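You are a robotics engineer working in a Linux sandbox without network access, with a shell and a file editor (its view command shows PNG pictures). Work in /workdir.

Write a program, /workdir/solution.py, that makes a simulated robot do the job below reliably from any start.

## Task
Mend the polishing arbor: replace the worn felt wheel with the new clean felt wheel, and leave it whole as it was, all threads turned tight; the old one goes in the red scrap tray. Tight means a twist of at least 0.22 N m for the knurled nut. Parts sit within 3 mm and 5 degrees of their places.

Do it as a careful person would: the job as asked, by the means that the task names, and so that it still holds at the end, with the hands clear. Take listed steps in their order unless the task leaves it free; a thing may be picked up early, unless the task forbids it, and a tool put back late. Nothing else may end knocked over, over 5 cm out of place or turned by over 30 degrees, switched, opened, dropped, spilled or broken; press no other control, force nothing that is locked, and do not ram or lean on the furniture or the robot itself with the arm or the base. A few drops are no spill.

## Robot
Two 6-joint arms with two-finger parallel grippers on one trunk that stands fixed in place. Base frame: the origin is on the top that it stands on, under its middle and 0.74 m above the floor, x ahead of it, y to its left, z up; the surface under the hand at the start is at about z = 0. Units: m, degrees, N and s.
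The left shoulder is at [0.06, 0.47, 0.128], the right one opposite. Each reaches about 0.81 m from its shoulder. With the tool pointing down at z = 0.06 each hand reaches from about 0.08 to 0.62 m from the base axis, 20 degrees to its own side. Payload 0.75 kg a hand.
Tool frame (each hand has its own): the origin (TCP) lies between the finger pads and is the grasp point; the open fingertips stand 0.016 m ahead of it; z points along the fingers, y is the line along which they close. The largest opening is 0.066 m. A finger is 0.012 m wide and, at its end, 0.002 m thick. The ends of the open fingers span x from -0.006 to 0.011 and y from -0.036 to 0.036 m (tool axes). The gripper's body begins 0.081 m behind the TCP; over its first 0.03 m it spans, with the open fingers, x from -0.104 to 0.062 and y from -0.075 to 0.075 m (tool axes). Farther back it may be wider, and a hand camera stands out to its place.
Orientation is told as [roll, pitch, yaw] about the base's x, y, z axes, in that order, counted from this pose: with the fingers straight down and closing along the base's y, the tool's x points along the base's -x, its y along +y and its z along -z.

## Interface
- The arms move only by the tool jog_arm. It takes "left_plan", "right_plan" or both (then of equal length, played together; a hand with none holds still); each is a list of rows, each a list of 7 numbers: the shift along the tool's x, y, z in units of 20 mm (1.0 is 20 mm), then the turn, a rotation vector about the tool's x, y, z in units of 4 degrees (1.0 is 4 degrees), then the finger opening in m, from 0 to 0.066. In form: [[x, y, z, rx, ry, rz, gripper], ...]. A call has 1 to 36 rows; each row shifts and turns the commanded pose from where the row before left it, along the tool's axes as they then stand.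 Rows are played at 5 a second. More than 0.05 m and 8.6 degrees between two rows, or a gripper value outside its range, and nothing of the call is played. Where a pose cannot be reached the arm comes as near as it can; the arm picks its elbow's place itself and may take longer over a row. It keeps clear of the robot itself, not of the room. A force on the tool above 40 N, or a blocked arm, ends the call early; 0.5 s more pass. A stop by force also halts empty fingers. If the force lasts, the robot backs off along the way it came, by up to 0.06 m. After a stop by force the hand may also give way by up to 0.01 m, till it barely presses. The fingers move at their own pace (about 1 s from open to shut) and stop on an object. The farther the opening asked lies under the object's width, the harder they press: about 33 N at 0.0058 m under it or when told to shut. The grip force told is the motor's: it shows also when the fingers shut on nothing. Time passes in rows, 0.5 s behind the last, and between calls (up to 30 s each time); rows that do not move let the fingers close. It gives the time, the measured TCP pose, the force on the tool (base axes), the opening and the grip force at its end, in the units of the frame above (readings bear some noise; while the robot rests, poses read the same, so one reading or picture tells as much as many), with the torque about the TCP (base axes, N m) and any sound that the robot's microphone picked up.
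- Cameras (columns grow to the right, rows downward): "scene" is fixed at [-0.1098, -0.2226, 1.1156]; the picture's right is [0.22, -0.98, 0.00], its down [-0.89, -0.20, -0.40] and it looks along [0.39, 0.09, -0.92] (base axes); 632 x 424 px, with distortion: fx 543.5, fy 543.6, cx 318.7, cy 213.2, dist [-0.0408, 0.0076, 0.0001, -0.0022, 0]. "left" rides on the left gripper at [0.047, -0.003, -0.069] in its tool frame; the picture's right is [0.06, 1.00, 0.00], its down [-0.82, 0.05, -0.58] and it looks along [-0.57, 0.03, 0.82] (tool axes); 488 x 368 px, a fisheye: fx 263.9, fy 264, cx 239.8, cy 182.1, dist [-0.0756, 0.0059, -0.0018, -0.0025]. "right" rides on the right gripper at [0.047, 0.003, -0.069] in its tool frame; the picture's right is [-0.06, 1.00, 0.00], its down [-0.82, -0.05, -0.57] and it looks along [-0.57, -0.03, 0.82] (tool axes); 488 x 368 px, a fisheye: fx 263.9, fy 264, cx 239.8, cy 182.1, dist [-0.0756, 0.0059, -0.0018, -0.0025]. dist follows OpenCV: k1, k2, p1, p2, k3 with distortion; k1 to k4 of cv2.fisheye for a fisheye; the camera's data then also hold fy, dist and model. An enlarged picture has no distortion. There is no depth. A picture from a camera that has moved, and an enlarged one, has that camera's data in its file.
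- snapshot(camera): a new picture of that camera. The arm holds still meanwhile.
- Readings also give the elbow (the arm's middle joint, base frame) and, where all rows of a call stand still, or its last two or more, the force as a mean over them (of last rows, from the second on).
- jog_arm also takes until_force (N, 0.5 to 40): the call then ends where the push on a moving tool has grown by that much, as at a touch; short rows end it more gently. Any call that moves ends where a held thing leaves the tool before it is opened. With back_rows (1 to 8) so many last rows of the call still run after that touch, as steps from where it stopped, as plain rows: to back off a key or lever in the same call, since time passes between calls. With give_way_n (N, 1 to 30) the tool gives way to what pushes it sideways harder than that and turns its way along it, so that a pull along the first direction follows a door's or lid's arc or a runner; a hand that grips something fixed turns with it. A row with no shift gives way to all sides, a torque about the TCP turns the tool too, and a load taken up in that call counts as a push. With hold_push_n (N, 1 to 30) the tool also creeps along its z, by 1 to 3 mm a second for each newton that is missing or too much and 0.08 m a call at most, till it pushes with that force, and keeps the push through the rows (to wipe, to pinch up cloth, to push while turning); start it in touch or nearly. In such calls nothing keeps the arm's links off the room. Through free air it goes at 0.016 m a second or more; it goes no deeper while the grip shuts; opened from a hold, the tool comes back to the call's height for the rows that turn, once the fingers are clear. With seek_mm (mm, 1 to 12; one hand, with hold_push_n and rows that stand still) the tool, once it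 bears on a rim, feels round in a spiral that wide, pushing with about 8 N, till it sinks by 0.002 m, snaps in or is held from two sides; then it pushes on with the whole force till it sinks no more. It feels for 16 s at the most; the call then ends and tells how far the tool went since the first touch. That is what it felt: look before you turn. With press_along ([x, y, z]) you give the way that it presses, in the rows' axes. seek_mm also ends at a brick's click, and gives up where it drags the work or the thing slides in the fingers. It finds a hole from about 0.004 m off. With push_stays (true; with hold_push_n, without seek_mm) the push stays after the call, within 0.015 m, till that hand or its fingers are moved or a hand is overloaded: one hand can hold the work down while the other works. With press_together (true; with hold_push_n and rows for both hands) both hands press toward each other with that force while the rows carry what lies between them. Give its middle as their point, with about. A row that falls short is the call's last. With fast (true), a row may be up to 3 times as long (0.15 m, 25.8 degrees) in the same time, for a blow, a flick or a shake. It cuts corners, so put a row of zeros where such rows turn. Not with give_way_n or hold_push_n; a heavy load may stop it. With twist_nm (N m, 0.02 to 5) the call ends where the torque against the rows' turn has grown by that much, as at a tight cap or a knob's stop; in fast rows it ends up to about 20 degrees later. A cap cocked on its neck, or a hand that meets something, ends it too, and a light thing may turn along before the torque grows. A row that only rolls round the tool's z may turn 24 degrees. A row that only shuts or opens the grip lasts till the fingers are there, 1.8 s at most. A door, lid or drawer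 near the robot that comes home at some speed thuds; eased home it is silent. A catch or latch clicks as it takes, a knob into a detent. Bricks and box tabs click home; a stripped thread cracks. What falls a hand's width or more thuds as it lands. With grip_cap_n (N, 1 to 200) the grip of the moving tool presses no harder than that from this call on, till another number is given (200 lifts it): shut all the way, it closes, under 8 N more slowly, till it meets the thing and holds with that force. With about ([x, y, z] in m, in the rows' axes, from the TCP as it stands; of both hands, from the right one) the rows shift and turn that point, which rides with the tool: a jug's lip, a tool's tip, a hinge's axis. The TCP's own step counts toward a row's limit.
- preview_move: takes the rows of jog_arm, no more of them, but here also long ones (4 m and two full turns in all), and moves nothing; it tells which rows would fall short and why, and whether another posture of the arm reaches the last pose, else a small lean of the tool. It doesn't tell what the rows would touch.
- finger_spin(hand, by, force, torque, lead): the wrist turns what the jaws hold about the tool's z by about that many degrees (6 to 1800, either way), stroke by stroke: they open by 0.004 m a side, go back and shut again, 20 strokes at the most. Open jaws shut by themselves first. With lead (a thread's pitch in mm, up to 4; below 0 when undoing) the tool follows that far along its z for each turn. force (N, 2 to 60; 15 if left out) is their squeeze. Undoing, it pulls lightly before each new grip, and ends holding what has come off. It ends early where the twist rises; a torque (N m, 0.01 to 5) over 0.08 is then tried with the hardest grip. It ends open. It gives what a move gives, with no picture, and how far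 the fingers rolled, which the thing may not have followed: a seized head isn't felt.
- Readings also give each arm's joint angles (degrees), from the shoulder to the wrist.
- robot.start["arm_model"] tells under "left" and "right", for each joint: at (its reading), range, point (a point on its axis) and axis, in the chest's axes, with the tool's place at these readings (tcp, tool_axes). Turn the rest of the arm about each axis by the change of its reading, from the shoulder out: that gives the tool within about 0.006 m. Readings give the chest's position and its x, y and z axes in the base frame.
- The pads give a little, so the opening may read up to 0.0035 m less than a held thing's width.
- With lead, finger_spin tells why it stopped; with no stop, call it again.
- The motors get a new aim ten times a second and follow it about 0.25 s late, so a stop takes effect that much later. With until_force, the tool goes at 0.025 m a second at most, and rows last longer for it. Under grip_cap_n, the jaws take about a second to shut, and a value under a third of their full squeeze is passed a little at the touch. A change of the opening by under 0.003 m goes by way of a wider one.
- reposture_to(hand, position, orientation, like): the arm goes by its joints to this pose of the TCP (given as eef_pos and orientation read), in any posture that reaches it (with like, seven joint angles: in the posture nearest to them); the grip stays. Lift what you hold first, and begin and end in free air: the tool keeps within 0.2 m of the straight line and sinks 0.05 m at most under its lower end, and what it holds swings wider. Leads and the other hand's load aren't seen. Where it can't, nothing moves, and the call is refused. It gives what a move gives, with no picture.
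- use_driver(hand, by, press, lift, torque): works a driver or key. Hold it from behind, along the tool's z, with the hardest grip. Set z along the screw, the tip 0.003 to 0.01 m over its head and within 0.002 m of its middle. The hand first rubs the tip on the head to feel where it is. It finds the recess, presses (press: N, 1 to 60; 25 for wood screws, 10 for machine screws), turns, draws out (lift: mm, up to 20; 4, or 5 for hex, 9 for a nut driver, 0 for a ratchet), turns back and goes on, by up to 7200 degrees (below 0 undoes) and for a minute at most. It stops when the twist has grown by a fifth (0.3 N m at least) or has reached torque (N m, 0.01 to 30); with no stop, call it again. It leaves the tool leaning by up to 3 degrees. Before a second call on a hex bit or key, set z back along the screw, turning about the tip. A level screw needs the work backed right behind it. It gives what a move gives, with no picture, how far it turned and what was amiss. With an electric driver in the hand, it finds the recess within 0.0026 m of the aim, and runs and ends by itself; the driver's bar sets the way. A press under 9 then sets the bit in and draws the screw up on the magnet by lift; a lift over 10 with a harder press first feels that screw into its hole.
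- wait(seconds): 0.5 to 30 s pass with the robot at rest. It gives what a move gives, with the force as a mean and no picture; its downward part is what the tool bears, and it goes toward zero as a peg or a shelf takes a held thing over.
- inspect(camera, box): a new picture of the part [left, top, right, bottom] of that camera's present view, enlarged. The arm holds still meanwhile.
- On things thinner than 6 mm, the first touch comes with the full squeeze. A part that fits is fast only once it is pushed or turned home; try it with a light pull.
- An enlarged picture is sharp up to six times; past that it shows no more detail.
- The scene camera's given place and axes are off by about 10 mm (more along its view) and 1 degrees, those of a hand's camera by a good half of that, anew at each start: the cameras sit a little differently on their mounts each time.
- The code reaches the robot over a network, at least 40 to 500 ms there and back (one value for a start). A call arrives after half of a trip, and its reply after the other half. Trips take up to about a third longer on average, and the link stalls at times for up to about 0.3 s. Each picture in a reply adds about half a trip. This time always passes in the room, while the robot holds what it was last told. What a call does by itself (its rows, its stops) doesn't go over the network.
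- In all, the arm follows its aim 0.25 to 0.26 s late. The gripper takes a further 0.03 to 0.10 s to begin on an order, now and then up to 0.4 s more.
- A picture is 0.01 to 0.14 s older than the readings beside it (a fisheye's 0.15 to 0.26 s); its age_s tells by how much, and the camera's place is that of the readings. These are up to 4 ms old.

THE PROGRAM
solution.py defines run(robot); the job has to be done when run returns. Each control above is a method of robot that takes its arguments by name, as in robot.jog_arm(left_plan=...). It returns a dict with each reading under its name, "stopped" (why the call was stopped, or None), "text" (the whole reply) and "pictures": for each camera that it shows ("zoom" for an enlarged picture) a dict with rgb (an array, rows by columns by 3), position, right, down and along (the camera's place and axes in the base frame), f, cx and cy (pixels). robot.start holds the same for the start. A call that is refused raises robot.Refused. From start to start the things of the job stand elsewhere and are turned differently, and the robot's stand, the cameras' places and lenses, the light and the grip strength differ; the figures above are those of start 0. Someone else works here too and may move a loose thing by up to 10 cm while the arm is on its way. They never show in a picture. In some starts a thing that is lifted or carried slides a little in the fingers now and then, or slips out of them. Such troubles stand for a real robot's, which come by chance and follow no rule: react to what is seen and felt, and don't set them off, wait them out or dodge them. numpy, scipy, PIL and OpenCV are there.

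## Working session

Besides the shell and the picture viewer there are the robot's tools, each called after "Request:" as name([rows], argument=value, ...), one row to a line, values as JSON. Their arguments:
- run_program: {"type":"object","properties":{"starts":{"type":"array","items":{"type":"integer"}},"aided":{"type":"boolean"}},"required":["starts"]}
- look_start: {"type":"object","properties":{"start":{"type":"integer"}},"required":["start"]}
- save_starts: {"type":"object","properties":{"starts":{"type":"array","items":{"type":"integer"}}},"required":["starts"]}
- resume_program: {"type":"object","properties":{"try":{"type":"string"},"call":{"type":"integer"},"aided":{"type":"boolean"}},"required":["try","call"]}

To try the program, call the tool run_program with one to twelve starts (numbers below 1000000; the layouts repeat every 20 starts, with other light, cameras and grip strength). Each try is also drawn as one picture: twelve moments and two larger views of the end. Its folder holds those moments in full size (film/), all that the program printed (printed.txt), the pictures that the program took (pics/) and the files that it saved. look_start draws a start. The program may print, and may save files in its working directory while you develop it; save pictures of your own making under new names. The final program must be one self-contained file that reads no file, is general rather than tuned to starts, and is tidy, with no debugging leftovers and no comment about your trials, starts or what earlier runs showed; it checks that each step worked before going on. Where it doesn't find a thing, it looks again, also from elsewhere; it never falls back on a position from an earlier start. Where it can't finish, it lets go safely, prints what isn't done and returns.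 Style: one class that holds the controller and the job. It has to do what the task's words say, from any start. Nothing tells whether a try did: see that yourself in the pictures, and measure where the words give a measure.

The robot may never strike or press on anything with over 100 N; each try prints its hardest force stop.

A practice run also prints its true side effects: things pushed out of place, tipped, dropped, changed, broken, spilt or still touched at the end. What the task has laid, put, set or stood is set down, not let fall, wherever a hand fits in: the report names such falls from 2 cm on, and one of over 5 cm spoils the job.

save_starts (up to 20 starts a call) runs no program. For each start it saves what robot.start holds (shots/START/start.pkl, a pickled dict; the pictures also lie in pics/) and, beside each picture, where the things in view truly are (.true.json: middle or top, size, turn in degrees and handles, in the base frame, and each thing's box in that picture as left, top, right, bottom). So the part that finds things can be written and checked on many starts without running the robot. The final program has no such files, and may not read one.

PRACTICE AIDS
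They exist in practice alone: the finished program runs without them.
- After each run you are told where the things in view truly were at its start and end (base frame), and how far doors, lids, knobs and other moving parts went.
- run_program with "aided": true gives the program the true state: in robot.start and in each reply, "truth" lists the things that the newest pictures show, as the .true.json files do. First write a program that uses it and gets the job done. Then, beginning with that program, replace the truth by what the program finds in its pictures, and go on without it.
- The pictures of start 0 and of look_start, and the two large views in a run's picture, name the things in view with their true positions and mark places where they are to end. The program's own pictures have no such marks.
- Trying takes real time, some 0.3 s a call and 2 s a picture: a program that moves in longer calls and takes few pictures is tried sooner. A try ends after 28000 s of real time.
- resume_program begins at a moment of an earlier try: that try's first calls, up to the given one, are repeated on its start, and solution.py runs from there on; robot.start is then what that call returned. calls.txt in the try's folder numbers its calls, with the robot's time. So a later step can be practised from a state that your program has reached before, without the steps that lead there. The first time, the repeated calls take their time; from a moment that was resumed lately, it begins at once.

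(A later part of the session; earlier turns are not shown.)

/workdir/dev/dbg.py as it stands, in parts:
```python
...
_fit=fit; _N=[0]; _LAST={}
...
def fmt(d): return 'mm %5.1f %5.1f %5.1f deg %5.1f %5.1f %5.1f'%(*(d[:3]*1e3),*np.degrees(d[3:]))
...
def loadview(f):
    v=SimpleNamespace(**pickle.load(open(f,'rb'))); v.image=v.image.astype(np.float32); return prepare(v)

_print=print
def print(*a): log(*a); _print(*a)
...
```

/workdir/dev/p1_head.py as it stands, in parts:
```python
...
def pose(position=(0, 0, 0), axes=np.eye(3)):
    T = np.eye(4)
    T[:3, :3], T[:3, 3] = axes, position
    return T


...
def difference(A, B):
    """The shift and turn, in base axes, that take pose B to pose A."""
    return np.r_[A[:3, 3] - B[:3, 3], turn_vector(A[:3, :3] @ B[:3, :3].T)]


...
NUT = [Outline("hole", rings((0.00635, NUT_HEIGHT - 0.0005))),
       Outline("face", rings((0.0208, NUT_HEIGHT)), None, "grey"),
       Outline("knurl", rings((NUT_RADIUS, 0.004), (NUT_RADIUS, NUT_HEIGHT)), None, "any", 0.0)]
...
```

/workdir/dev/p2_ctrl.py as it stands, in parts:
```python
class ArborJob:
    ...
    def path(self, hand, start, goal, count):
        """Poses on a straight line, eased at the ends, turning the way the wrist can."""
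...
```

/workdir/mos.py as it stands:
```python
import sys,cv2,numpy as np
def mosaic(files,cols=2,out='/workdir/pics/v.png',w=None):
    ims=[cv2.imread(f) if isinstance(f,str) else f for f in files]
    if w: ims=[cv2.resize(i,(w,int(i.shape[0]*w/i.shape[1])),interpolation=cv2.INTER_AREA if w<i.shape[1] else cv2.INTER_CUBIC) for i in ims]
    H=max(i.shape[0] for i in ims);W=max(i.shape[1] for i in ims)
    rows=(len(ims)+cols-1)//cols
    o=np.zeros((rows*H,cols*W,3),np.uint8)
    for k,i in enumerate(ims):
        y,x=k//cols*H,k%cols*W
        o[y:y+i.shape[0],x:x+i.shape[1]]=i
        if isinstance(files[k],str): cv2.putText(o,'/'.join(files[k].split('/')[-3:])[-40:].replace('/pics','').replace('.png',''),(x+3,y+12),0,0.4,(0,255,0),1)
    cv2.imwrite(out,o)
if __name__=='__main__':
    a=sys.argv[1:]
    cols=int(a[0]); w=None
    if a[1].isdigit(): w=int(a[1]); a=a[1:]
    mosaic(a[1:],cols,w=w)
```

```bash
cd /workdir/runs; n=$(grep -n "PULL False 3.0/-23" 023_start109/log.txt | cut -d: -f1); tail -n +$n 023_start109/log.txt | cut -c1-150 | grep -v "^#" | head -150; ls 023_start109/v2[5-9]*.png 023_start109/v3*.png | tr '\n' ' ' | sed 's/023_start109\///g'
```

```text
PULL False 3.0/-23 3.0/2
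   fit v271 0.43 hole:11 face:131/0.96 knurl:0/1.00 moved mm  -0.5   0.6   4.3 deg   4.0   0.2  -3.4
   fit v271 0.17 hole:10 face:47/0.95 knurl:0/1.00 moved mm  -0.4  -1.2   1.7 deg  -1.5   0.6   1.5
   fit v272 0.60 hole:3 face:80/0.91 knurl:0/1.00 moved mm  -0.6  -7.3  34.0 deg   0.2  -0.3  -1.3
   fit v273 0.57 hole:8 face:156/0.90 knurl:0/1.00 moved mm  -0.1  -0.0  -0.0 deg  -0.3   0.0   1.0
   fit v273 0.58 hole:11 face:157/0.90 knurl:0/1.00 moved mm  -0.1  -0.1  -0.0 deg  -0.4   0.1   0.2
   fit v272 0.24 hole:1 face:18/0.73 knurl:0/1.00 moved mm -32.5  -5.1  38.0 deg   3.0  10.7   4.0
   fit v274 0.18 hole:5 face:29/0.76 knurl:0/1.00 moved mm -16.7   1.4  17.5 deg   5.2   6.7  -0.7
   fit v274 0.14 hole:3 face:25/0.74 knurl:0/1.00 moved mm  -0.7   0.2   0.8 deg  -0.1   0.8  -4.9
NOTE nut [300.2  16.5 124.2] tilt 0.0 yaw 0.1 stack
TWIST 0.01 roll -144
   fit v283 0.40 hole:6 face:125/0.95 knurl:0/1.00 moved mm  -0.7  -1.1   5.5 deg   2.7   2.4   0.2
   fit v283 0.13 hole:11 face:31/0.95 knurl:0/1.00 moved mm   0.8   0.9  -0.1 deg   2.8  -2.3  -4.4
   fit v284 0.55 hole:4 face:75/0.90 knurl:0/1.00 moved mm   0.2  -6.4  31.0 deg   4.4  -0.7   0.5
   fit v285 0.43 hole:7 face:115/0.89 knurl:0/1.00 moved mm   0.2   0.4   0.5 deg   1.4  -1.2   0.0
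   fit v285 0.54 hole:8 face:144/0.90 knurl:0/1.00 moved mm  -0.2  -1.2  -0.4 deg  -4.4   0.5   0.1
   fit v284 0.61 hole:0 face:19/0.77 knurl:0/1.00 moved mm -40.7 -15.2  56.1 deg  -1.5   2.2 -12.0
   fit v286 0.33 hole:19 face:22/0.77 knurl:0/1.00 moved mm  -0.1   3.4  -1.1 deg   1.6   1.4   0.5
   fit v286 0.26 hole:6 face:19/0.73 knurl:0/1.00 moved mm  -6.2  -0.9   2.5 deg  -1.6   7.3  -9.7
NOTE nut [300.2  16.5 122.8] tilt 0.0 yaw 0.1 stack
TWIST 0.07 roll -144
   fit v293 0.43 hole:13 face:129/0.96 knurl:0/1.00 moved mm  -0.4   0.1   4.8 deg   3.9   0.9   0.9
   fit v293 0.18 hole:12 face:48/0.96 knurl:0/1.00 moved mm  -0.7  -0.7   1.8 deg   0.0   1.7   4.3
   fit v294 0.58 hole:1 face:80/0.91 knurl:0/1.00 moved mm  -0.2  -7.7  33.5 deg   0.4  -0.5  -0.5
   fit v295 0.59 hole:11 face:159/0.90 knurl:0/1.00 moved mm  -0.1  -0.1  -0.0 deg  -0.5   0.3  -0.6
   fit v295 0.59 hole:11 face:158/0.90 knurl:0/1.00 moved mm  -0.1  -0.1  -0.0 deg  -0.5   0.3  -0.8
   fit v294 0.22 hole:2 face:16/0.75 knurl:0/1.00 moved mm -26.2  -2.1  28.8 deg   5.5  12.5   1.2
   fit v296 0.26 hole:7 face:30/0.74 knurl:0/1.00 moved mm -34.4  -3.6  33.0 deg  -0.9  17.5  -7.6
   fit v296 0.16 hole:3 face:28/0.72 knurl:0/1.00 moved mm   0.5  -0.7  -0.2 deg  -0.6  -0.8   2.4
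NOTE nut [300.2  16.5 121.4] tilt 0.0 yaw 0.1 stack
TWIST 0.06 roll -144
   fit v309 0.36 hole:10 face:109/0.95 knurl:0/1.00 moved mm  -0.5  -0.3   4.8 deg   4.5   0.2  -0.1
   fit v309 0.12 hole:10 face:29/0.95 knurl:0/1.00 moved mm  -0.5  -0.7   2.0 deg   0.2   0.5   1.3
   fit v310 0.56 hole:1 face:78/0.90 knurl:0/1.00 moved mm  -0.2  -8.2  32.2 deg   0.7  -0.5   1.5
   fit v311 0.39 hole:9 face:102/0.88 knurl:0/1.00 moved mm  -0.1   2.3   1.0 deg   8.9   0.8  -1.0
   fit v311 0.56 hole:10 face:146/0.90 knurl:0/1.00 moved mm  -0.1  -0.1   0.1 deg  -0.8   0.3   0.2
   fit v310 0.46 hole:1 face:24/0.76 knurl:0/1.00 moved mm -42.0 -11.8  48.4 deg   2.5  13.9  -4.1
   fit v312 0.26 hole:20 face:27/0.75 knurl:0/1.00 moved mm  -1.1   3.1   3.0 deg  -1.9  -1.4 -15.9
   fit v312 0.16 hole:7 face:23/0.71 knurl:0/1.00 moved mm  -4.7   0.2   3.6 deg   2.6   3.0   7.8
NOTE nut [300.2  16.5 120. ] tilt 0.0 yaw 0.1 stack
TWIST 0.03 roll -144
   fit v320 0.51 hole:16 face:151/0.97 knurl:0/1.00 moved mm  -0.1  -0.1   3.8 deg   3.1   0.4  -0.7
   fit v320 0.47 hole:16 face:138/0.97 knurl:0/1.00 moved mm  -0.1   0.4   3.3 deg   3.6   0.0   0.1
NOTE nut [300.1  16.4 123.8] tilt 3.1 yaw -0.6 stack
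NOTE nut [300.1  16.4 122.4] tilt 3.1 yaw -0.6 stack
TWIST 0.01 roll -144
   fit v327 0.43 hole:15 face:125/0.96 knurl:0/1.00 moved mm  -0.4   0.2   0.8 deg   0.4  -0.2   1.9
   fit v327 0.44 hole:12 face:131/0.96 knurl:0/1.00 moved mm  -0.5   0.1   1.0 deg   0.9   0.5   0.1
   fit v328 0.62 hole:8 face:82/0.91 knurl:0/1.00 moved mm  -0.1  -7.4  30.4 deg  -2.6  -0.7   2.0
   fit v329 0.57 hole:9 face:153/0.91 knurl:0/1.00 moved mm  -0.1  -0.0  -0.0 deg  -0.3   0.1   0.1
   fit v329 0.58 hole:8 face:156/0.91 knurl:0/1.00 moved mm  -0.1  -0.0  -0.0 deg  -0.3   0.1   0.0
   fit v328 0.24 hole:2 face:14/0.86 knurl:0/1.00 moved mm   0.6   5.5   9.2 deg   0.8  -9.6   3.3
   fit v330 0.23 hole:4 face:20/0.92 knurl:0/1.00 moved mm -12.6  -5.2  10.8 deg  -1.9   7.8   5.5
   fit v330 0.23 hole:4 face:24/0.93 knurl:0/1.00 moved mm  -2.8  -0.3   1.3 deg   0.6   3.4   8.0
NOTE nut [300.1  16.4 121. ] tilt 3.1 yaw -0.6 stack
TWIST 0.11 roll -145
   fit v338 0.46 hole:14 face:136/0.97 knurl:0/1.00 moved mm  -0.3   1.0   0.4 deg  -0.4  -0.2  -0.6
   fit v338 0.39 hole:5 face:124/0.95 knurl:0/1.00 moved mm  -0.4   0.6   0.9 deg   1.8   0.2   0.1
   fit v339 0.66 hole:8 face:88/0.92 knurl:0/1.00 moved mm  -0.1  -7.4  32.3 deg  -3.2  -0.3   0.1
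   fit v340 0.62 hole:16 face:161/0.91 knurl:0/1.00 moved mm   0.0   0.0   0.0 deg  -0.0  -0.3  -1.3
   fit v340 0.67 hole:22 face:167/0.91 knurl:0/1.00 moved mm   0.0   0.0   0.0 deg  -0.0  -0.3   0.1
   fit v339 0.27 hole:0 face:8/0.81 knurl:0/1.00 moved mm -52.1 -14.0  69.5 deg   0.1   2.5   2.3
   fit v341 0.30 hole:1 face:8/0.76 knurl:0/1.00 moved mm   1.2   0.7  -0.8 deg   1.5  -0.6  -3.3
   fit v341 0.30 hole:1 face:8/0.76 knurl:0/1.00 moved mm   1.2   0.7  -0.8 deg   1.5  -0.6  -3.3
NOTE nut [300.1  16.4 121. ] tilt 3.1 yaw -0.6 stack
   fit v345 0.45 hole:8 face:112/0.96 knurl:0/1.00 moved mm  -0.9  -0.0   0.8 deg  -0.3  -1.5   0.8
   fit v345 0.44 hole:13 face:105/0.97 knurl:0/1.00 moved mm  -1.1  -0.3   1.3 deg  -0.9   2.4  -1.2
   fit v346 0.62 hole:7 face:78/0.90 knurl:0/1.00 moved mm   1.9   2.0  32.3 deg  -0.7  -2.5   0.3
   fit v347 0.53 hole:11 face:133/0.91 knurl:0/1.00 moved mm  -0.5  -0.5  -0.2 deg  -2.2   1.7   0.7
   fit v347 0.56 hole:16 face:135/0.91 knurl:0/1.00 moved mm  -0.4  -0.4  -0.1 deg  -1.5   1.3   0.5
   fit v346 0.63 hole:2 face:39/0.96 knurl:0/1.00 moved mm   0.1  -0.1   1.7 deg   2.5  -4.2  -0.9
   fit v348 0.36 hole:12 face:81/0.96 knurl:0/1.00 moved mm  -0.2  -0.4   0.6 deg  -4.3   3.2  -3.2
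   fit v348 0.47 hole:9 face:113/0.90 knurl:0/1.00 moved mm  -0.3  -0.2   0.6 deg   0.3   0.1   2.9
   fit v346 0.43 hole:0 face:13/0.61 knurl:0/1.00 moved mm  18.5 -22.4   9.6 deg   3.5  11.1  13.9
   fit v349 0.00 hole:0 face:0/0.02 knurl:0/1.00 moved mm   0.0   0.0   0.0 deg  -0.0  -0.0  -0.0
   fit v349 0.00 hole:0 face:0/0.02 knurl:0/1.00 moved mm   0.0   0.0   0.0 deg   0.0   0.0   0.0
   fit v353 0.41 hole:13 face:122/0.99 knurl:0/1.00 moved mm   2.0   1.0   4.2 deg  -1.8  -8.4   1.9
   fit v353 0.43 hole:14 face:125/0.95 knurl:0/1.00 moved mm  -1.9  -0.6   3.3 deg  -0.1   4.0  -1.6
   fit v354 0.22 hole:4 face:14/0.42 knurl:0/1.00 moved mm   0.3  -2.2  -2.2 deg  -2.1   5.1  -5.9
   fit v355 0.32 hole:8 face:43/0.70 knurl:0/1.00 moved mm -44.4  14.4  52.9 deg  -6.3  24.5   8.3
   fit v355 0.10 hole:17 face:6/0.40 knurl:0/1.00 moved mm  -3.9   1.0   2.3 deg   0.9   6.8   0.2
   fit v354 0.52 hole:1 face:16/0.86 knurl:0/1.00 moved mm  -9.5   8.4   9.2 deg  -4.3  -4.6  13.8
   fit v356 0.00 hole:0 face:0/0.97 knurl:0/1.00 moved mm   0.0   0.0   0.0 deg   0.0   0.0   0.0
   fit v356 0.00 hole:0 face:0/0.97 knurl:0/1.00 moved mm   0.0   0.0   0.0 deg   0.0   0.0   0.0
   fit v357 0.35 hole:14 face:100/0.99 knurl:0/1.00 moved mm  -0.4   0.9  -0.2 deg   2.4  -2.9   0.5
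   fit v357 0.37 hole:10 face:110/0.99 knurl:0/1.00 moved mm   1.6  -0.3  -0.3 deg  -0.8  -7.9  -2.6
   fit v358 0.28 hole:6 face:16/0.40 knurl:0/1.00 moved mm  -4.3  -0.6   8.4 deg   3.1   2.9  31.8
   fit v359 0.23 hole:3 face:32/0.67 knurl:0/1.00 moved mm -40.8  11.5  44.1 deg  -7.8  26.5  10.7
   fit v359 0.16 hole:19 face:12/0.47 knurl:0/1.00 moved mm   0.5  -1.0  -0.5 deg  -2.2   0.9  -1.2
   fit v358 0.37 hole:6 face:10/0.64 knurl:0/1.00 moved mm -20.4   0.3  13.4 deg  10.1   4.8   9.6
   fit v360 0.23 hole:0 face:7/0.84 knurl:0/1.00 moved mm  -5.5  -3.2   3.7 deg   1.2  -0.3  12.8
   fit v360 0.28 hole:0 face:9/0.75 knurl:0/1.00 moved mm   2.6  -0.9  -2.1 deg  -1.0  -0.4  -0.2
   fit v361 0.28 hole:28 face:62/0.98 knurl:0/1.00 moved mm  -2.2  -1.8   1.5 deg  -7.2   3.8   4.3
   fit v361 0.19 hole:9 face:52/0.95 knurl:0/1.00 moved mm  -0.9  -1.1   0.9 deg  -2.7   2.3  -0.2
   fit v362 0.16 hole:6 face:6/0.50 knurl:0/1.00 moved mm  -3.2  -4.6   5.1 deg  -4.0  10.7  -6.5
   fit v362 0.28 hole:7 face:4/0.77 knurl:0/1.00 moved mm  -3.3  -0.0   2.4 deg  -5.5  -2.8  -6.7
   fit v363 0.00 hole:0 face:0/1.00 knurl:0/1.00 moved mm   0.0   0.0   0.0 deg   0.0   0.0   0.0
   fit v363 0.00 hole:0 face:0/1.00 knurl:0/1.00 moved mm   0.0   0.0   0.0 deg   0.0   0.0   0.0
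   fit v364 0.09 hole:7 face:21/0.61 knurl:0/1.00 moved mm  -1.1   0.7   2.0 deg   1.4  -3.4  -0.2
   fit v364 0.09 hole:5 face:22/0.61 knurl:0/1.00 moved mm  -0.6  -0.5   2.3 deg   0.7   0.6   6.2
   fit v365 0.30 hole:0 face:9/0.98 knurl:0/1.00 moved mm  -2.8   6.8  21.7 deg   0.5  -7.8   1.7
   fit v366 0.00 hole:0 face:0 knurl:0 moved mm   0.0   0.0   0.0 deg   0.0   0.0   0.0
   fit v366 0.00 hole:0 face:0 knurl:0 moved mm   0.0   0.0   0.0 deg   0.0   0.0   0.0
   fit v365 0.25 hole:8 face:4/0.51 knurl:0/1.00 moved mm  -4.4   3.5   3.5 deg   0.1  -2.4   5.0
   fit v367 0.16 hole:9 face:21/0.51 knurl:0/1.00 moved mm -19.1  15.9   7.5 deg  -2.0  16.6 -19.0
   fit v367 0.12 hole:9 face:6/0.46 knurl:0/1.00 moved mm -10.7   2.2  10.5 deg  -1.4   2.7  21.2
   fit v365 0.30 hole:8 face:3/1.00 knurl:0/1.00 moved mm  -8.2   6.9  12.8 deg  -0.5  -9.6 -21.6
   fit v368 0.00 hole:0 face:0 knurl:0 moved mm   0.0   0.0   0.0 deg   0.0   0.0   0.0
   fit v368 0.00 hole:0 face:0 knurl:0 moved mm   0.0   0.0   0.0 deg   0.0   0.0   0.0
   fit v365 0.29 hole:0 face:12/0.27 knurl:0/1.00 moved mm -11.6  11.0   9.4 deg  -8.4  10.9   1.4
   fit v365 0.66 hole:14 face:7/0.46 knurl:0/1.00 moved mm  -3.5  -3.9  -1.1 deg  -8.5   8.0  -5.8
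   fit v369 0.00 hole:0 face:0 knurl:0 moved mm   0.0   0.0   0.0 deg   0.0   0.0   0.0
   fit v369 0.00 hole:0 face:0 knurl:0 moved mm   0.0   0.0   0.0 deg   0.0   0.0   0.0
   fit v372 0.38 hole:4 face:8/0.74 knurl:0/1.00 moved mm  -5.7   8.8  -7.8 deg   0.2  -0.0   1.3
   fit v373 0.14 hole:0 face:14/0.91 knurl:0/1.00 moved mm -23.8   0.9  17.2 deg  -0.1  -0.4  -3.1
   fit v373 0.12 hole:0 face:12/0.82 knurl:0/1.00 moved mm  -1.8   0.9   4.3 deg  -0.4   0.5   0.3
   fit v375 0.15 hole:2 face:5/0.98 knurl:0/1.00 moved mm   2.9   0.1  -0.6 deg  -0.6  -3.8  -5.4
   fit v375 0.20 hole:4 face:2/0.83 knurl:0/1.00 moved mm  -2.1  -1.2   0.3 deg   2.8  -0.4 -10.3
   fit v378 0.22 hole:1 face:6/0.98 knurl:0/1.00 moved mm  -4.1   2.7  -1.1 deg   2.3  -0.1  22.5
   fit v379 0.00 hole:0 face:0 knurl:0 moved mm   0.0   0.0   0.0 deg   0.0   0.0   0.0
   fit v379 0.00 hole:0 face:0 knurl:0 moved mm   0.0   0.0   0.0 deg   0.0   0.0   0.0
   fit v378 0.27 hole:0 face:8/0.87 knurl:0/1.00 moved mm -21.5  16.5   1.2 deg   2.4   1.6  14.7
   fit v380 0.16 hole:0 face:12/1.00 knurl:0/1.00 moved mm   6.8   4.1  12.1 deg   2.8  -1.8   8.1
   fit v380 0.09 hole:0 face:8/0.78 knurl:0/1.00 moved mm   0.5   2.6   2.6 deg   1.5   0.1   6.0
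   fit v378 0.07 hole:0 face:2/0.64 knurl:0/1.00 moved mm  -7.8  -2.8  -1.6 deg   0.0  -0.4  -0.2
   fit v383 0.27 hole:4 face:4/0.96 knurl:0/1.00 moved mm   0.5   2.6  -0.4 deg   5.2  -1.8   3.2
   fit v384 0.00 hole:0 face:0 knurl:0 moved mm   0.0   0.0   0.0 deg   0.0   0.0   0.0
   fit v384 0.00 hole:0 face:0 knurl:0 moved mm   0.0   0.0   0.0 deg   0.0   0.0   0.0
   fit v387 0.10 hole:0 face:3/0.96 knurl:0/1.00 moved mm  10.5  -6.9  -0.9 deg   0.5   0.2   1.6
   fit v389 0.41 hole:4 face:9/0.78 knurl:0/1.00 moved mm  -6.9   6.6  -6.9 deg   0.1   0.0  -0.8
   fit v390 0.10 hole:0 face:10/0.89 knurl:0/1.00 moved mm -21.1   7.0  17.1 deg  -0.2  -0.5  -5.3
   fit v390 0.10 hole:0 face:10/0.82 knurl:0/1.00 moved mm  -3.0   0.7   5.0 deg   0.0   0.2 -13.9
Stopped: the nut is nowhere to be seen. Not done: put on the nut and tighten it.
STEP recover
RECOVER
== saved recover390 at call 390
   fit v394 0.00 hole:0 face:0 knurl:0 moved mm   0.0   0.0   0.0 deg   0.0   0.0   0.0
   fit v394 0.00 hole:0 face:0 knurl:0 moved mm   0.0   0.0   0.0 deg   0.0   0.0   0.0
   fit v395 0.37 hole:8 face:3/0.44 knurl:0/1.00 moved mm  -1.9  -1.9   5.5 deg  -6.4   1.3   6.3
   fit v396 0.00 hole:0 face:0 knurl:0 moved mm   0.0   0.0   0.0 deg   0.0   0.0   0.0
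   fit v396 0.00 hole:0 face:0 knurl:0 moved mm   0.0   0.0   0.0 deg   0.0   0.0   0.0
   fit v397 0.00 hole:0 face:0/0.00 knurl:0/1.00 moved mm   0.0   0.0   0.0 deg   0.0   0.0   0.0
   fit v397 0.00 hole:0 face:0/0.00 knurl:0/1.00 moved mm   0.0   0.0   0.0 deg   0.0   0.0   0.0
   fit v398 0.40 hole:4 face:8/0.38 knurl:0/1.00 moved mm  -5.8   4.2   0.3 deg  -4.4   3.5  -3.9
   fit v399 0.00 hole:0 face:0 knurl:0 moved mm   0.0   0.0   0.0 deg   0.0   0.0   0.0
   fit v399 0.00 hole:0 face:0 knurl:0 moved mm   0.0   0.0   0.0 deg   0.0   0.0   0.0
   fit v401 0.38 hole:5 face:7/0.79 knurl:0/1.00 moved mm  -8.8   7.2  -8.3 deg  -0.0   0.0  -9.2
   fit v402 0.08 hole:0 face:8/0.92 knurl:0/1.00 moved mm -18.3   4.1  14.7 deg  -0.2  -0.4  -6.5
   fit v402 0.10 hole:0 face:10/0.84 knurl:0/1.00 moved mm  -2.0   0.5   5.6 deg   0.1   0.2  -5.5
   fit v404 0.09 hole:0 face:3/0.96 knurl:0/1.00 moved mm  -1.0   2.3   2.6 deg  -0.3  -0.6   4.8
v250_left.png v253_left.png v254_left.png v271_left.png v272_left.png v273_left.png v274_left.png v283_left.png v284_left.png v285_left.png v286_left.png v293_left.png v294_left.png v295_left.png v296_left.png v309_left.png v310_left.png v311_left.png v312_left.png v320_left.png v327_left.png v328_left.png v329_left.png v330_left.png v338_left.png v339_left.png v340_left.png v341_left.png v345_left.png v346_left.png v347_left.png v348_left.png v349_left.png v353_left.png v354_left.png v355_left.png v356_left.png v357_left.png v358_left.png v359_left.png v360_left.png v361_left.png v362_left.png v363_left.png v364_left.png v365_left.png v366_left.png v367_left.png v368_left.png v369_left.png v372_scene.png v373_scene.png v375_left.png v378_right.png v379_right.png v380_right.png v383_left.png v384_left.png v387_right.png v389_scene.png v390_scene.png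 v394_left.png v395_left.png v396_left.png v397_left.png v398_left.png v399_left.png 
```

```bash
cd /workdir; cat > dev/t30.py <<'E'
import sys
out=[]
for n in (253,271,320,353):
    v=loadview(f'/workdir/runs/023_start109/v{n}.pkl')
    im=np.clip(v.image,0,255).astype(np.uint8)[...,::-1]
    cv2.imwrite(f'/workdir/pics/raw{n}.png',im); print(im.shape,v.f)
E
cat dev/off.sh; dev/off.sh t30.py; python3 mos.py 3 520 pics/raw253.png pics/raw271.png pics/raw320.png runs/023_start109/v253_left.png runs/023_start109/v271_left.png runs/023_start109/v320_left.png
```

```text
#!/bin/bash
# offline test: off.sh script.py
mkdir -p /tmp/off; rm -f /tmp/off/*; cd /workdir/dev; cat p1_head.py p2_ctrl.py $(ls p3_job.py 2>/dev/null) dbg.py $1 > /tmp/off/t.py; cd /tmp/off; python3 t.py
(488, 488, 3) 482.1
(488, 488, 3) 920.3
(488, 488, 3) 922.1
(488, 488, 3) 1080.3
```

View /workdir/pics/v.png

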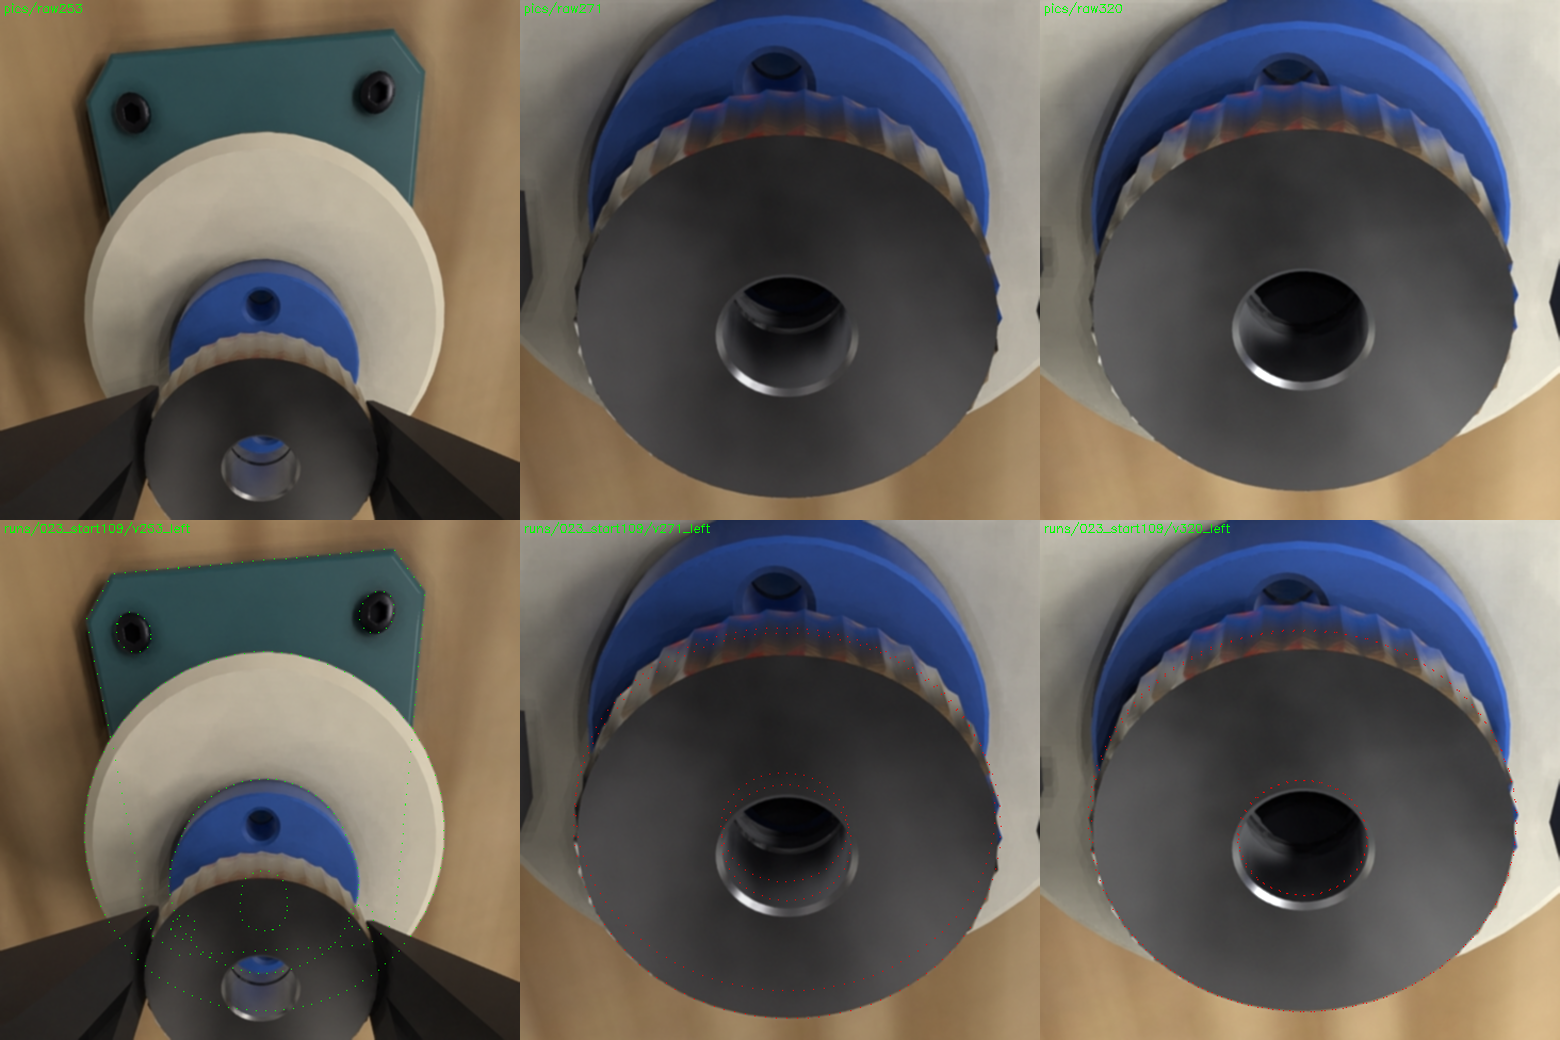

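```bash
cd /workdir; cat > dev/t31.py <<'E'
import glob,time
from multiprocessing import Pool
def loadfits(d):
    out=[]
    with open(d+'/fits.pkl','rb') as f:
        while True:
            try: out.append(pickle.load(f))
            except EOFError: break
    return out
def work(d):
    fits=loadfits(d); cases=[]
    for i,(n,shape,guess,a,k,T,score) in enumerate(fits):
        if shape[0].name=='hole' and a and a[0]==30 and a[1]==(0.02,0.1,0.1) and os.path.exists(f'{d}/v{n:03d}.pkl'):
            v=loadview(f'{d}/v{n:03d}.pkl')
            if v.name=='scene': continue
            best=None
            starts=[guess,T]+[pose(s)@guess for s in [(0,0,.0015),(0,0,.003),(0,0,-.0015),(0,0,-.003),(0,0,.0045)]]
            for g in starts:
                r=_fit(v,NUT,g,6)
                r=_fit(v,NUT,r.pose,6)
                if best is None or r.score>best.score: best=r
            cases.append((d,n,guess,best.pose,best.score,best.hits,max(score,fits[i+1][6])))
    return cases
if __name__=='__main__':
    ds=sorted(glob.glob('/workdir/runs/021_*')+glob.glob('/workdir/runs/023_*'))
    t=time.time()
    with Pool(8) as p: cases=sum(p.map(work,ds),[])
    pickle.dump(cases,open('/workdir/dev/nutcases.pkl','wb'))
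    _print(len(cases),time.time()-t)
    for d,n,g,T,s,h,old in cases:
        if s<0.65 or old<s-0.12: _print(d[-12:],n,'%.2f old %.2f'%(s,old),h,fmt(difference(T,g)),'z %.1f'%(T[2,3]*1e3))
E
nproc; OMP_NUM_THREADS=1 dev/off.sh t31.py
```

```text
2
701 219.53305411338806
s/021_start0 13 0.16 old 0.17 {'hole': 4, 'face': 9, 'knurl': 0} mm   6.3  -3.8 -51.1 deg  -0.8   6.1  -0.3 z -51.1
s/021_start0 17 0.11 old 0.69 {'hole': 7, 'face': 5, 'knurl': 0} mm  -4.8   3.4  23.9 deg  -4.9   3.8   3.0 z 23.9
s/021_start0 19 0.17 old 0.69 {'hole': 7, 'face': 9, 'knurl': 0} mm  -4.9   2.9   2.3 deg   4.3   9.3  -2.6 z 2.3
s/021_start0 22 0.75 old 0.52 {'hole': 47, 'face': 198, 'knurl': 0} mm  -0.7  -0.1   0.3 deg  -0.6  -0.1   0.9 z 117.3
s/021_start1 13 0.21 old 0.82 {'hole': 10, 'face': 11, 'knurl': 0} mm  -1.0   1.2   7.9 deg  -1.6   3.8  -2.4 z 7.9
s/021_start1 15 0.14 old 0.77 {'hole': 6, 'face': 8, 'knurl': 0} mm  -3.5   4.2  18.6 deg   1.2   3.5  -2.6 z 18.6
s/021_start1 17 0.19 old 0.76 {'hole': 5, 'face': 10, 'knurl': 0} mm   2.1  -3.8 -26.3 deg  12.1   4.9  -1.3 z -26.3
/021_start10 13 0.12 old 0.13 {'hole': 2, 'face': 9, 'knurl': 0} mm   6.8   6.6 -34.9 deg  -1.4   4.3   0.8 z -34.9
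/021_start10 18 0.13 old 0.76 {'hole': 7, 'face': 5, 'knurl': 0} mm   0.2   1.4  -7.1 deg  -2.3   3.3  -2.2 z -7.1
/021_start10 20 0.20 old 0.75 {'hole': 7, 'face': 12, 'knurl': 0} mm  -0.3  -2.5   8.2 deg  -2.1  -1.2  -0.2 z 8.2
/021_start11 13 0.12 old 0.10 {'hole': 4, 'face': 9, 'knurl': 0} mm   3.4  24.0   5.6 deg  12.0   4.6   4.9 z 5.6
/021_start11 18 0.12 old 0.70 {'hole': 9, 'face': 3, 'knurl': 0} mm  -0.3   2.0  11.6 deg   3.0 -12.9  -2.5 z 11.6
/021_start11 20 0.16 old 0.66 {'hole': 4, 'face': 10, 'knurl': 0} mm   1.9  -4.3  -8.3 deg   2.9   0.8  -2.7 z -8.3
/021_start11 195 0.00 old 0.00 {'hole': 0, 'face': 0, 'knurl': 0} mm   0.0   0.0   0.0 deg   0.0   0.0   0.0 z -1.4
/021_start11 199 0.00 old 0.00 {'hole': 0, 'face': 0, 'knurl': 0} mm   0.0   0.0   0.0 deg   0.0   0.0   0.0 z -1.4
/021_start12 13 0.12 old 0.11 {'hole': 0, 'face': 13, 'knurl': 0} mm  -0.6   3.5  12.5 deg   3.6   0.7  -2.1 z 12.5
/021_start12 17 0.16 old 0.65 {'hole': 7, 'face': 7, 'knurl': 0} mm   2.2  -2.6 -13.8 deg   3.3  -0.9  -1.3 z -13.8
/021_start12 19 0.15 old 0.62 {'hole': 4, 'face': 7, 'knurl': 0} mm   4.5  -5.7 -24.2 deg   3.7   1.2   0.0 z -24.2
s/021_start3 13 0.14 old 0.08 {'hole': 2, 'face': 12, 'knurl': 0} mm  -0.3   0.3 -11.1 deg   5.4   2.1   4.8 z -11.1
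s/021_start3 18 0.13 old 0.68 {'hole': 6, 'face': 7, 'knurl': 0} mm   0.7   3.7   6.4 deg   4.5   0.4   4.0 z 6.4
s/021_start3 20 0.21 old 0.67 {'hole': 7, 'face': 12, 'knurl': 0} mm   1.2   0.6  -3.9 deg   1.8  -6.6  -5.2 z -3.9
s/021_start4 13 0.13 old 0.81 {'hole': 8, 'face': 6, 'knurl': 0} mm  10.2   6.7  -6.9 deg  -5.1  -1.8  -1.7 z -6.9
s/021_start4 15 0.18 old 0.76 {'hole': 10, 'face': 7, 'knurl': 0} mm   0.8   0.9   2.3 deg  -0.5   4.8  -3.6 z 2.3
s/021_start4 17 0.22 old 0.73 {'hole': 5, 'face': 16, 'knurl': 0} mm  -4.3   5.5  14.3 deg   7.3   9.6   3.8 z 14.3
s/021_start4 196 0.06 old 0.03 {'hole': 8, 'face': 12, 'knurl': 0} mm  -2.4   3.7   5.2 deg   3.9   0.3   4.4 z 3.2
s/021_start5 13 0.14 old 0.77 {'hole': 0, 'face': 15, 'knurl': 0} mm   0.3  -1.7  14.6 deg  -3.3  -1.6   3.6 z 14.6
s/021_start5 15 0.15 old 0.72 {'hole': 5, 'face': 8, 'knurl': 0} mm   0.1   4.2 -21.3 deg  -2.2   7.0  -0.3 z -21.3
s/021_start5 17 0.17 old 0.72 {'hole': 6, 'face': 6, 'knurl': 0} mm   3.5  11.3 -42.0 deg  -2.7   2.8  -0.5 z -42.0
s/021_start6 13 0.08 old 0.06 {'hole': 0, 'face': 8, 'knurl': 0} mm   2.0   0.3   6.0 deg   2.0  -0.3  -4.3 z 6.0
s/021_start6 18 0.18 old 0.75 {'hole': 11, 'face': 7, 'knurl': 0} mm  -1.5  -3.3  -4.3 deg  -1.1  -0.4  -0.9 z -4.3
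s/021_start6 20 0.20 old 0.76 {'hole': 7, 'face': 10, 'knurl': 0} mm   0.0  -1.2  -2.4 deg -15.4   8.2  -0.0 z -2.4
s/021_start6 201 0.00 old 0.00 {'hole': 0, 'face': 0, 'knurl': 0} mm   0.0   0.0   0.0 deg   0.0   0.0   0.0 z 0.2
s/021_start7 13 0.14 old 0.73 {'hole': 6, 'face': 7, 'knurl': 0} mm  10.7   0.5   2.5 deg   0.8  -0.4   0.6 z 2.5
s/021_start7 15 0.12 old 0.63 {'hole': 6, 'face': 6, 'knurl': 0} mm  -0.4   0.0   4.6 deg   0.3   2.3  -1.1 z 4.6
s/021_start7 17 0.21 old 0.61 {'hole': 7, 'face': 14, 'knurl': 0} mm  -3.1   2.0  21.5 deg  -2.6   0.7  -1.3 z 21.5
s/021_start7 196 0.07 old 0.05 {'hole': 6, 'face': 16, 'knurl': 0} mm  -3.2   0.3  -6.3 deg   6.1  -0.3  -1.5 z -6.5
s/021_start8 13 0.17 old 0.76 {'hole': 0, 'face': 17, 'knurl': 0} mm  -2.9   2.1   8.8 deg   5.4   3.1   2.1 z 8.8
s/021_start8 16 0.13 old 0.65 {'hole': 6, 'face': 6, 'knurl': 0} mm  -3.0   1.7   3.5 deg   0.9   2.7   1.0 z 3.5
s/021_start8 18 0.18 old 0.66 {'hole': 5, 'face': 11, 'knurl': 0} mm   1.1  -0.9  -2.3 deg  -1.2  -3.3   0.7 z -2.3
s/021_start9 13 0.10 old 0.07 {'hole': 0, 'face': 11, 'knurl': 0} mm  -3.2  -2.3   6.3 deg  -3.9   4.1  -1.8 z 6.3
s/021_start9 18 0.13 old 0.72 {'hole': 4, 'face': 8, 'knurl': 0} mm   2.8  -1.4  -6.0 deg  -2.7  -2.8  -4.8 z -6.0
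s/021_start9 20 0.17 old 0.68 {'hole': 7, 'face': 8, 'knurl': 0} mm  -1.1   0.8   3.9 deg   3.2   5.7  -1.7 z 3.9
023_start100 13 0.13 old 0.75 {'hole': 5, 'face': 7, 'knurl': 0} mm  -2.0   2.6  -0.8 deg   2.0   6.3  -0.1 z -0.8
023_start100 15 0.12 old 0.71 {'hole': 4, 'face': 8, 'knurl': 0} mm   0.3   1.7  12.4 deg   6.1  -5.5  -1.8 z 12.4
023_start100 17 0.18 old 0.67 {'hole': 8, 'face': 9, 'knurl': 0} mm  -1.8   3.2  12.1 deg   5.1   6.8  -2.3 z 12.1
023_start101 13 0.13 old 0.13 {'hole': 2, 'face': 10, 'knurl': 0} mm  16.5  19.9 -17.0 deg   4.2   3.1   0.1 z -17.0
023_start101 18 0.16 old 0.77 {'hole': 10, 'face': 6, 'knurl': 0} mm   0.8  -0.9   6.4 deg  -2.7  -2.1  -1.2 z 6.4
023_start101 20 0.21 old 0.74 {'hole': 6, 'face': 14, 'knurl': 0} mm  -2.0   6.5  16.3 deg  14.2   3.6  -1.1 z 16.3
023_start101 233 0.85 old 0.55 {'hole': 68, 'face': 209, 'knurl': 0} mm   0.2   1.2   0.3 deg  -0.2  -0.0   0.1 z 125.9
023_start102 13 0.13 old 0.04 {'hole': 3, 'face': 12, 'knurl': 0} mm  -3.7  -2.6  12.5 deg   1.8  11.2   8.3 z 12.5
023_start102 18 0.24 old 0.77 {'hole': 8, 'face': 12, 'knurl': 0} mm   3.9   2.1 -17.1 deg  -4.3   3.1  -0.1 z -17.1
023_start102 20 0.14 old 0.75 {'hole': 3, 'face': 7, 'knurl': 0} mm   8.1   7.4 -20.1 deg -11.9   3.3  -0.5 z -20.1
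023_start102 213 0.04 old 0.04 {'hole': 0, 'face': 13, 'knurl': 0} mm   0.9   2.2  18.7 deg   1.6  -0.7  -3.0 z 18.7
023_start105 16 0.08 old 0.12 {'hole': 4, 'face': 5, 'knurl': 0} mm   2.2   7.1  20.0 deg  11.8   1.2   1.9 z 20.0
023_start105 20 0.12 old 0.61 {'hole': 6, 'face': 6, 'knurl': 0} mm  -0.4  -2.9  -1.9 deg   1.9  -1.5   0.9 z -1.9
023_start105 22 0.14 old 0.61 {'hole': 5, 'face': 7, 'knurl': 0} mm   1.1   3.1 -14.3 deg  -2.2   1.0   0.7 z -14.3
023_start105 222 0.56 old 0.54 {'hole': 30, 'face': 118, 'knurl': 0} mm  -0.4   0.4   0.1 deg   1.0   1.6  -1.5 z 139.2
023_start105 241 0.60 old 0.53 {'hole': 34, 'face': 160, 'knurl': 0} mm  -0.6  -0.3  -0.3 deg   0.1   0.0  -2.7 z 125.3
023_start105 256 0.63 old 0.65 {'hole': 42, 'face': 164, 'knurl': 0} mm   0.1   0.2  -0.0 deg  -0.2  -0.1  -2.3 z 122.2
023_start109 13 0.14 old 0.82 {'hole': 0, 'face': 17, 'knurl': 0} mm  -3.9  11.8  35.8 deg   7.0   5.4  -1.8 z 35.8
023_start109 15 0.13 old 0.77 {'hole': 5, 'face': 7, 'knurl': 0} mm   2.0  -5.8  -6.2 deg  -6.7  -2.8   0.4 z -6.2
023_start109 17 0.20 old 0.75 {'hole': 7, 'face': 11, 'knurl': 0} mm   1.9  -2.2   1.6 deg  -5.9   0.6   1.1 z 1.6
023_start109 199 0.00 old 0.00 {'hole': 0, 'face': 0, 'knurl': 0} mm   0.0   0.0   0.0 deg   0.0   0.0   0.0 z -2.8
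023_start109 202 0.00 old 0.00 {'hole': 0, 'face': 0, 'knurl': 0} mm   0.0   0.0   0.0 deg   0.0   0.0   0.0 z -2.8
023_start109 271 0.83 old 0.43 {'hole': 61, 'face': 212, 'knurl': 0} mm  -0.4   1.2   3.5 deg  -0.0  -0.2   1.1 z 129.1
023_start109 283 0.88 old 0.40 {'hole': 67, 'face': 219, 'knurl': 0} mm  -0.5   0.9   3.4 deg  -0.2  -0.1   0.9 z 127.6
023_start109 293 0.87 old 0.43 {'hole': 68, 'face': 214, 'knurl': 0} mm  -0.2   1.2   3.6 deg  -0.1  -0.2   1.8 z 126.4
023_start109 309 0.85 old 0.36 {'hole': 63, 'face': 215, 'knurl': 0} mm  -0.3   1.2   3.4 deg  -0.1  -0.1   0.5 z 124.8
023_start109 320 0.87 old 0.51 {'hole': 66, 'face': 219, 'knurl': 0} mm   0.0   0.6   3.0 deg  -0.2  -0.3   0.2 z 123.0
023_start109 327 0.59 old 0.44 {'hole': 27, 'face': 166, 'knurl': 0} mm  -0.3   0.5   0.4 deg  -1.9  -0.6   4.7 z 122.8
023_start109 338 0.51 old 0.46 {'hole': 14, 'face': 153, 'knurl': 0} mm  -0.2   1.0   0.4 deg  -2.1  -0.5  -0.8 z 121.4
023_start109 345 0.56 old 0.45 {'hole': 35, 'face': 114, 'knurl': 0} mm  -1.0  -1.2   2.1 deg  -5.2   1.0   2.2 z 123.1
023_start109 353 0.46 old 0.43 {'hole': 13, 'face': 137, 'knurl': 0} mm  -1.8  -0.7   3.2 deg  -1.6   3.9  -2.7 z 124.2
023_start109 357 0.55 old 0.37 {'hole': 31, 'face': 148, 'knurl': 0} mm   0.7  -0.1  -3.2 deg  -2.0  -4.1  -2.9 z 123.8
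023_start109 361 0.76 old 0.28 {'hole': 60, 'face': 188, 'knurl': 0} mm  -0.4   1.3   3.7 deg  -0.6  -0.1  -2.1 z 120.7
023_start109 364 0.14 old 0.09 {'hole': 7, 'face': 36, 'knurl': 0} mm   0.1  -1.3   5.1 deg  -3.2  -9.1  -4.2 z 5.1
023_start109 394 0.00 old 0.00 {'hole': 0, 'face': 0, 'knurl': 0} mm   0.0   0.0   0.0 deg   0.0   0.0   0.0 z 0.0
023_start109 397 0.00 old 0.00 {'hole': 0, 'face': 0, 'knurl': 0} mm   0.0   0.0   0.0 deg   0.0   0.0   0.0 z 0.0
023_start113 13 0.14 old 0.16 {'hole': 0, 'face': 14, 'knurl': 0} mm  -4.9   5.3  15.1 deg   3.0   1.7   2.9 z 15.1
023_start113 17 0.15 old 0.75 {'hole': 8, 'face': 6, 'knurl': 0} mm   0.9  -3.2  -5.3 deg  -2.1  -3.9  -0.7 z -5.3
023_start113 19 0.19 old 0.72 {'hole': 7, 'face': 10, 'knurl': 0} mm  -0.6   3.3  -0.6 deg   9.3   4.1  -1.2 z -0.6
023_start114 13 0.15 old 0.76 {'hole': 5, 'face': 13, 'knurl': 0} mm  -2.0   6.2  22.8 deg   6.3   2.0  -3.9 z 22.8
023_start114 15 0.15 old 0.77 {'hole': 5, 'face': 7, 'knurl': 0} mm   0.2  -1.0 -19.6 deg  19.6   6.6  -1.0 z -19.6
023_start114 17 0.21 old 0.73 {'hole': 8, 'face': 12, 'knurl': 0} mm  -2.6   5.0  13.0 deg   9.8   1.0  -1.3 z 13.0
023_start115 13 0.13 old 0.11 {'hole': 0, 'face': 12, 'knurl': 0} mm  -1.6   2.5 -26.5 deg   1.3   8.0  -4.9 z -26.5
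023_start115 17 0.14 old 0.71 {'hole': 7, 'face': 7, 'knurl': 0} mm   1.2   0.9  -6.9 deg   4.2   0.8   2.6 z -6.9
023_start115 19 0.20 old 0.69 {'hole': 7, 'face': 12, 'knurl': 0} mm  -2.2  -2.6  17.0 deg   0.8  -3.8  -1.9 z 17.0
023_start115 238 0.79 old 0.38 {'hole': 45, 'face': 214, 'knurl': 0} mm  -0.8  -0.1   3.5 deg  -0.2   0.0  -1.3 z 129.1
023_start115 245 0.10 old 0.05 {'hole': 1, 'face': 11, 'knurl': 0} mm   2.2   1.2  11.2 deg   2.7  -1.1   8.4 z 147.9
023_start115 252 0.15 old 0.66 {'hole': 7, 'face': 8, 'knurl': 0} mm  -2.0   3.3  -2.7 deg   7.4   4.1   1.5 z -2.7
023_start115 254 0.16 old 0.61 {'hole': 3, 'face': 11, 'knurl': 0} mm   1.0  -3.0  -6.6 deg  -9.4   2.7   2.5 z -6.6
023_start115 374 0.17 old 0.63 {'hole': 9, 'face': 9, 'knurl': 0} mm  -2.7  -1.8  12.6 deg  -0.6   5.1  -3.2 z 12.6
023_start115 376 0.20 old 0.67 {'hole': 3, 'face': 16, 'knurl': 0} mm   2.2   0.1   9.3 deg   2.7 -14.3  -1.7 z 9.3
023_start116 13 0.13 old 0.14 {'hole': 0, 'face': 13, 'knurl': 0} mm  -1.1  -0.4  13.5 deg  -7.2   0.3   0.2 z 13.5
023_start116 18 0.18 old 0.72 {'hole': 12, 'face': 6, 'knurl': 0} mm  -0.1  -0.2   9.5 deg   3.6   1.4  -0.9 z 9.5
023_start116 20 0.19 old 0.68 {'hole': 5, 'face': 12, 'knurl': 0} mm   0.4  -2.4  -2.6 deg  -1.8   1.7   0.4 z -2.6
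023_start117 13 0.20 old 0.78 {'hole': 3, 'face': 18, 'knurl': 0} mm   0.5  -0.5  13.4 deg  -3.5  -6.5  -7.9 z 13.4
023_start117 15 0.21 old 0.76 {'hole': 8, 'face': 11, 'knurl': 0} mm  -2.7   1.5   1.0 deg  12.3   8.7  -5.6 z 1.0
023_start117 17 0.19 old 0.73 {'hole': 4, 'face': 9, 'knurl': 0} mm   9.2 -15.0 -42.9 deg   5.0   1.7  -1.8 z -42.9
023_start118 13 0.12 old 0.12 {'hole': 0, 'face': 14, 'knurl': 0} mm  -3.7   6.3  28.6 deg   0.8   0.8  -2.4 z 28.6
023_start118 18 0.15 old 0.68 {'hole': 7, 'face': 8, 'knurl': 0} mm  -2.5   0.4   9.5 deg  -2.5   6.2   3.8 z 9.5
023_start118 20 0.21 old 0.66 {'hole': 7, 'face': 12, 'knurl': 0} mm  -3.4   1.4   9.6 deg   6.5  -2.0  -1.5 z 9.6
023_start119 13 0.18 old 0.79 {'hole': 8, 'face': 9, 'knurl': 0} mm  -0.9  -3.1 -16.7 deg   2.7   8.0  -0.9 z -16.7
023_start119 15 0.22 old 0.77 {'hole': 11, 'face': 9, 'knurl': 0} mm  -3.3   1.7  -6.7 deg  12.5  11.8  -1.1 z -6.7
023_start119 17 0.21 old 0.76 {'hole': 6, 'face': 10, 'knurl': 0} mm   2.2  -9.1 -27.0 deg   6.6   5.5   0.6 z -27.0
023_start119 188 0.07 old 0.05 {'hole': 9, 'face': 15, 'knurl': 0} mm  -0.1  -0.4   0.2 deg  -3.6  -0.6  -0.5 z -1.2
```

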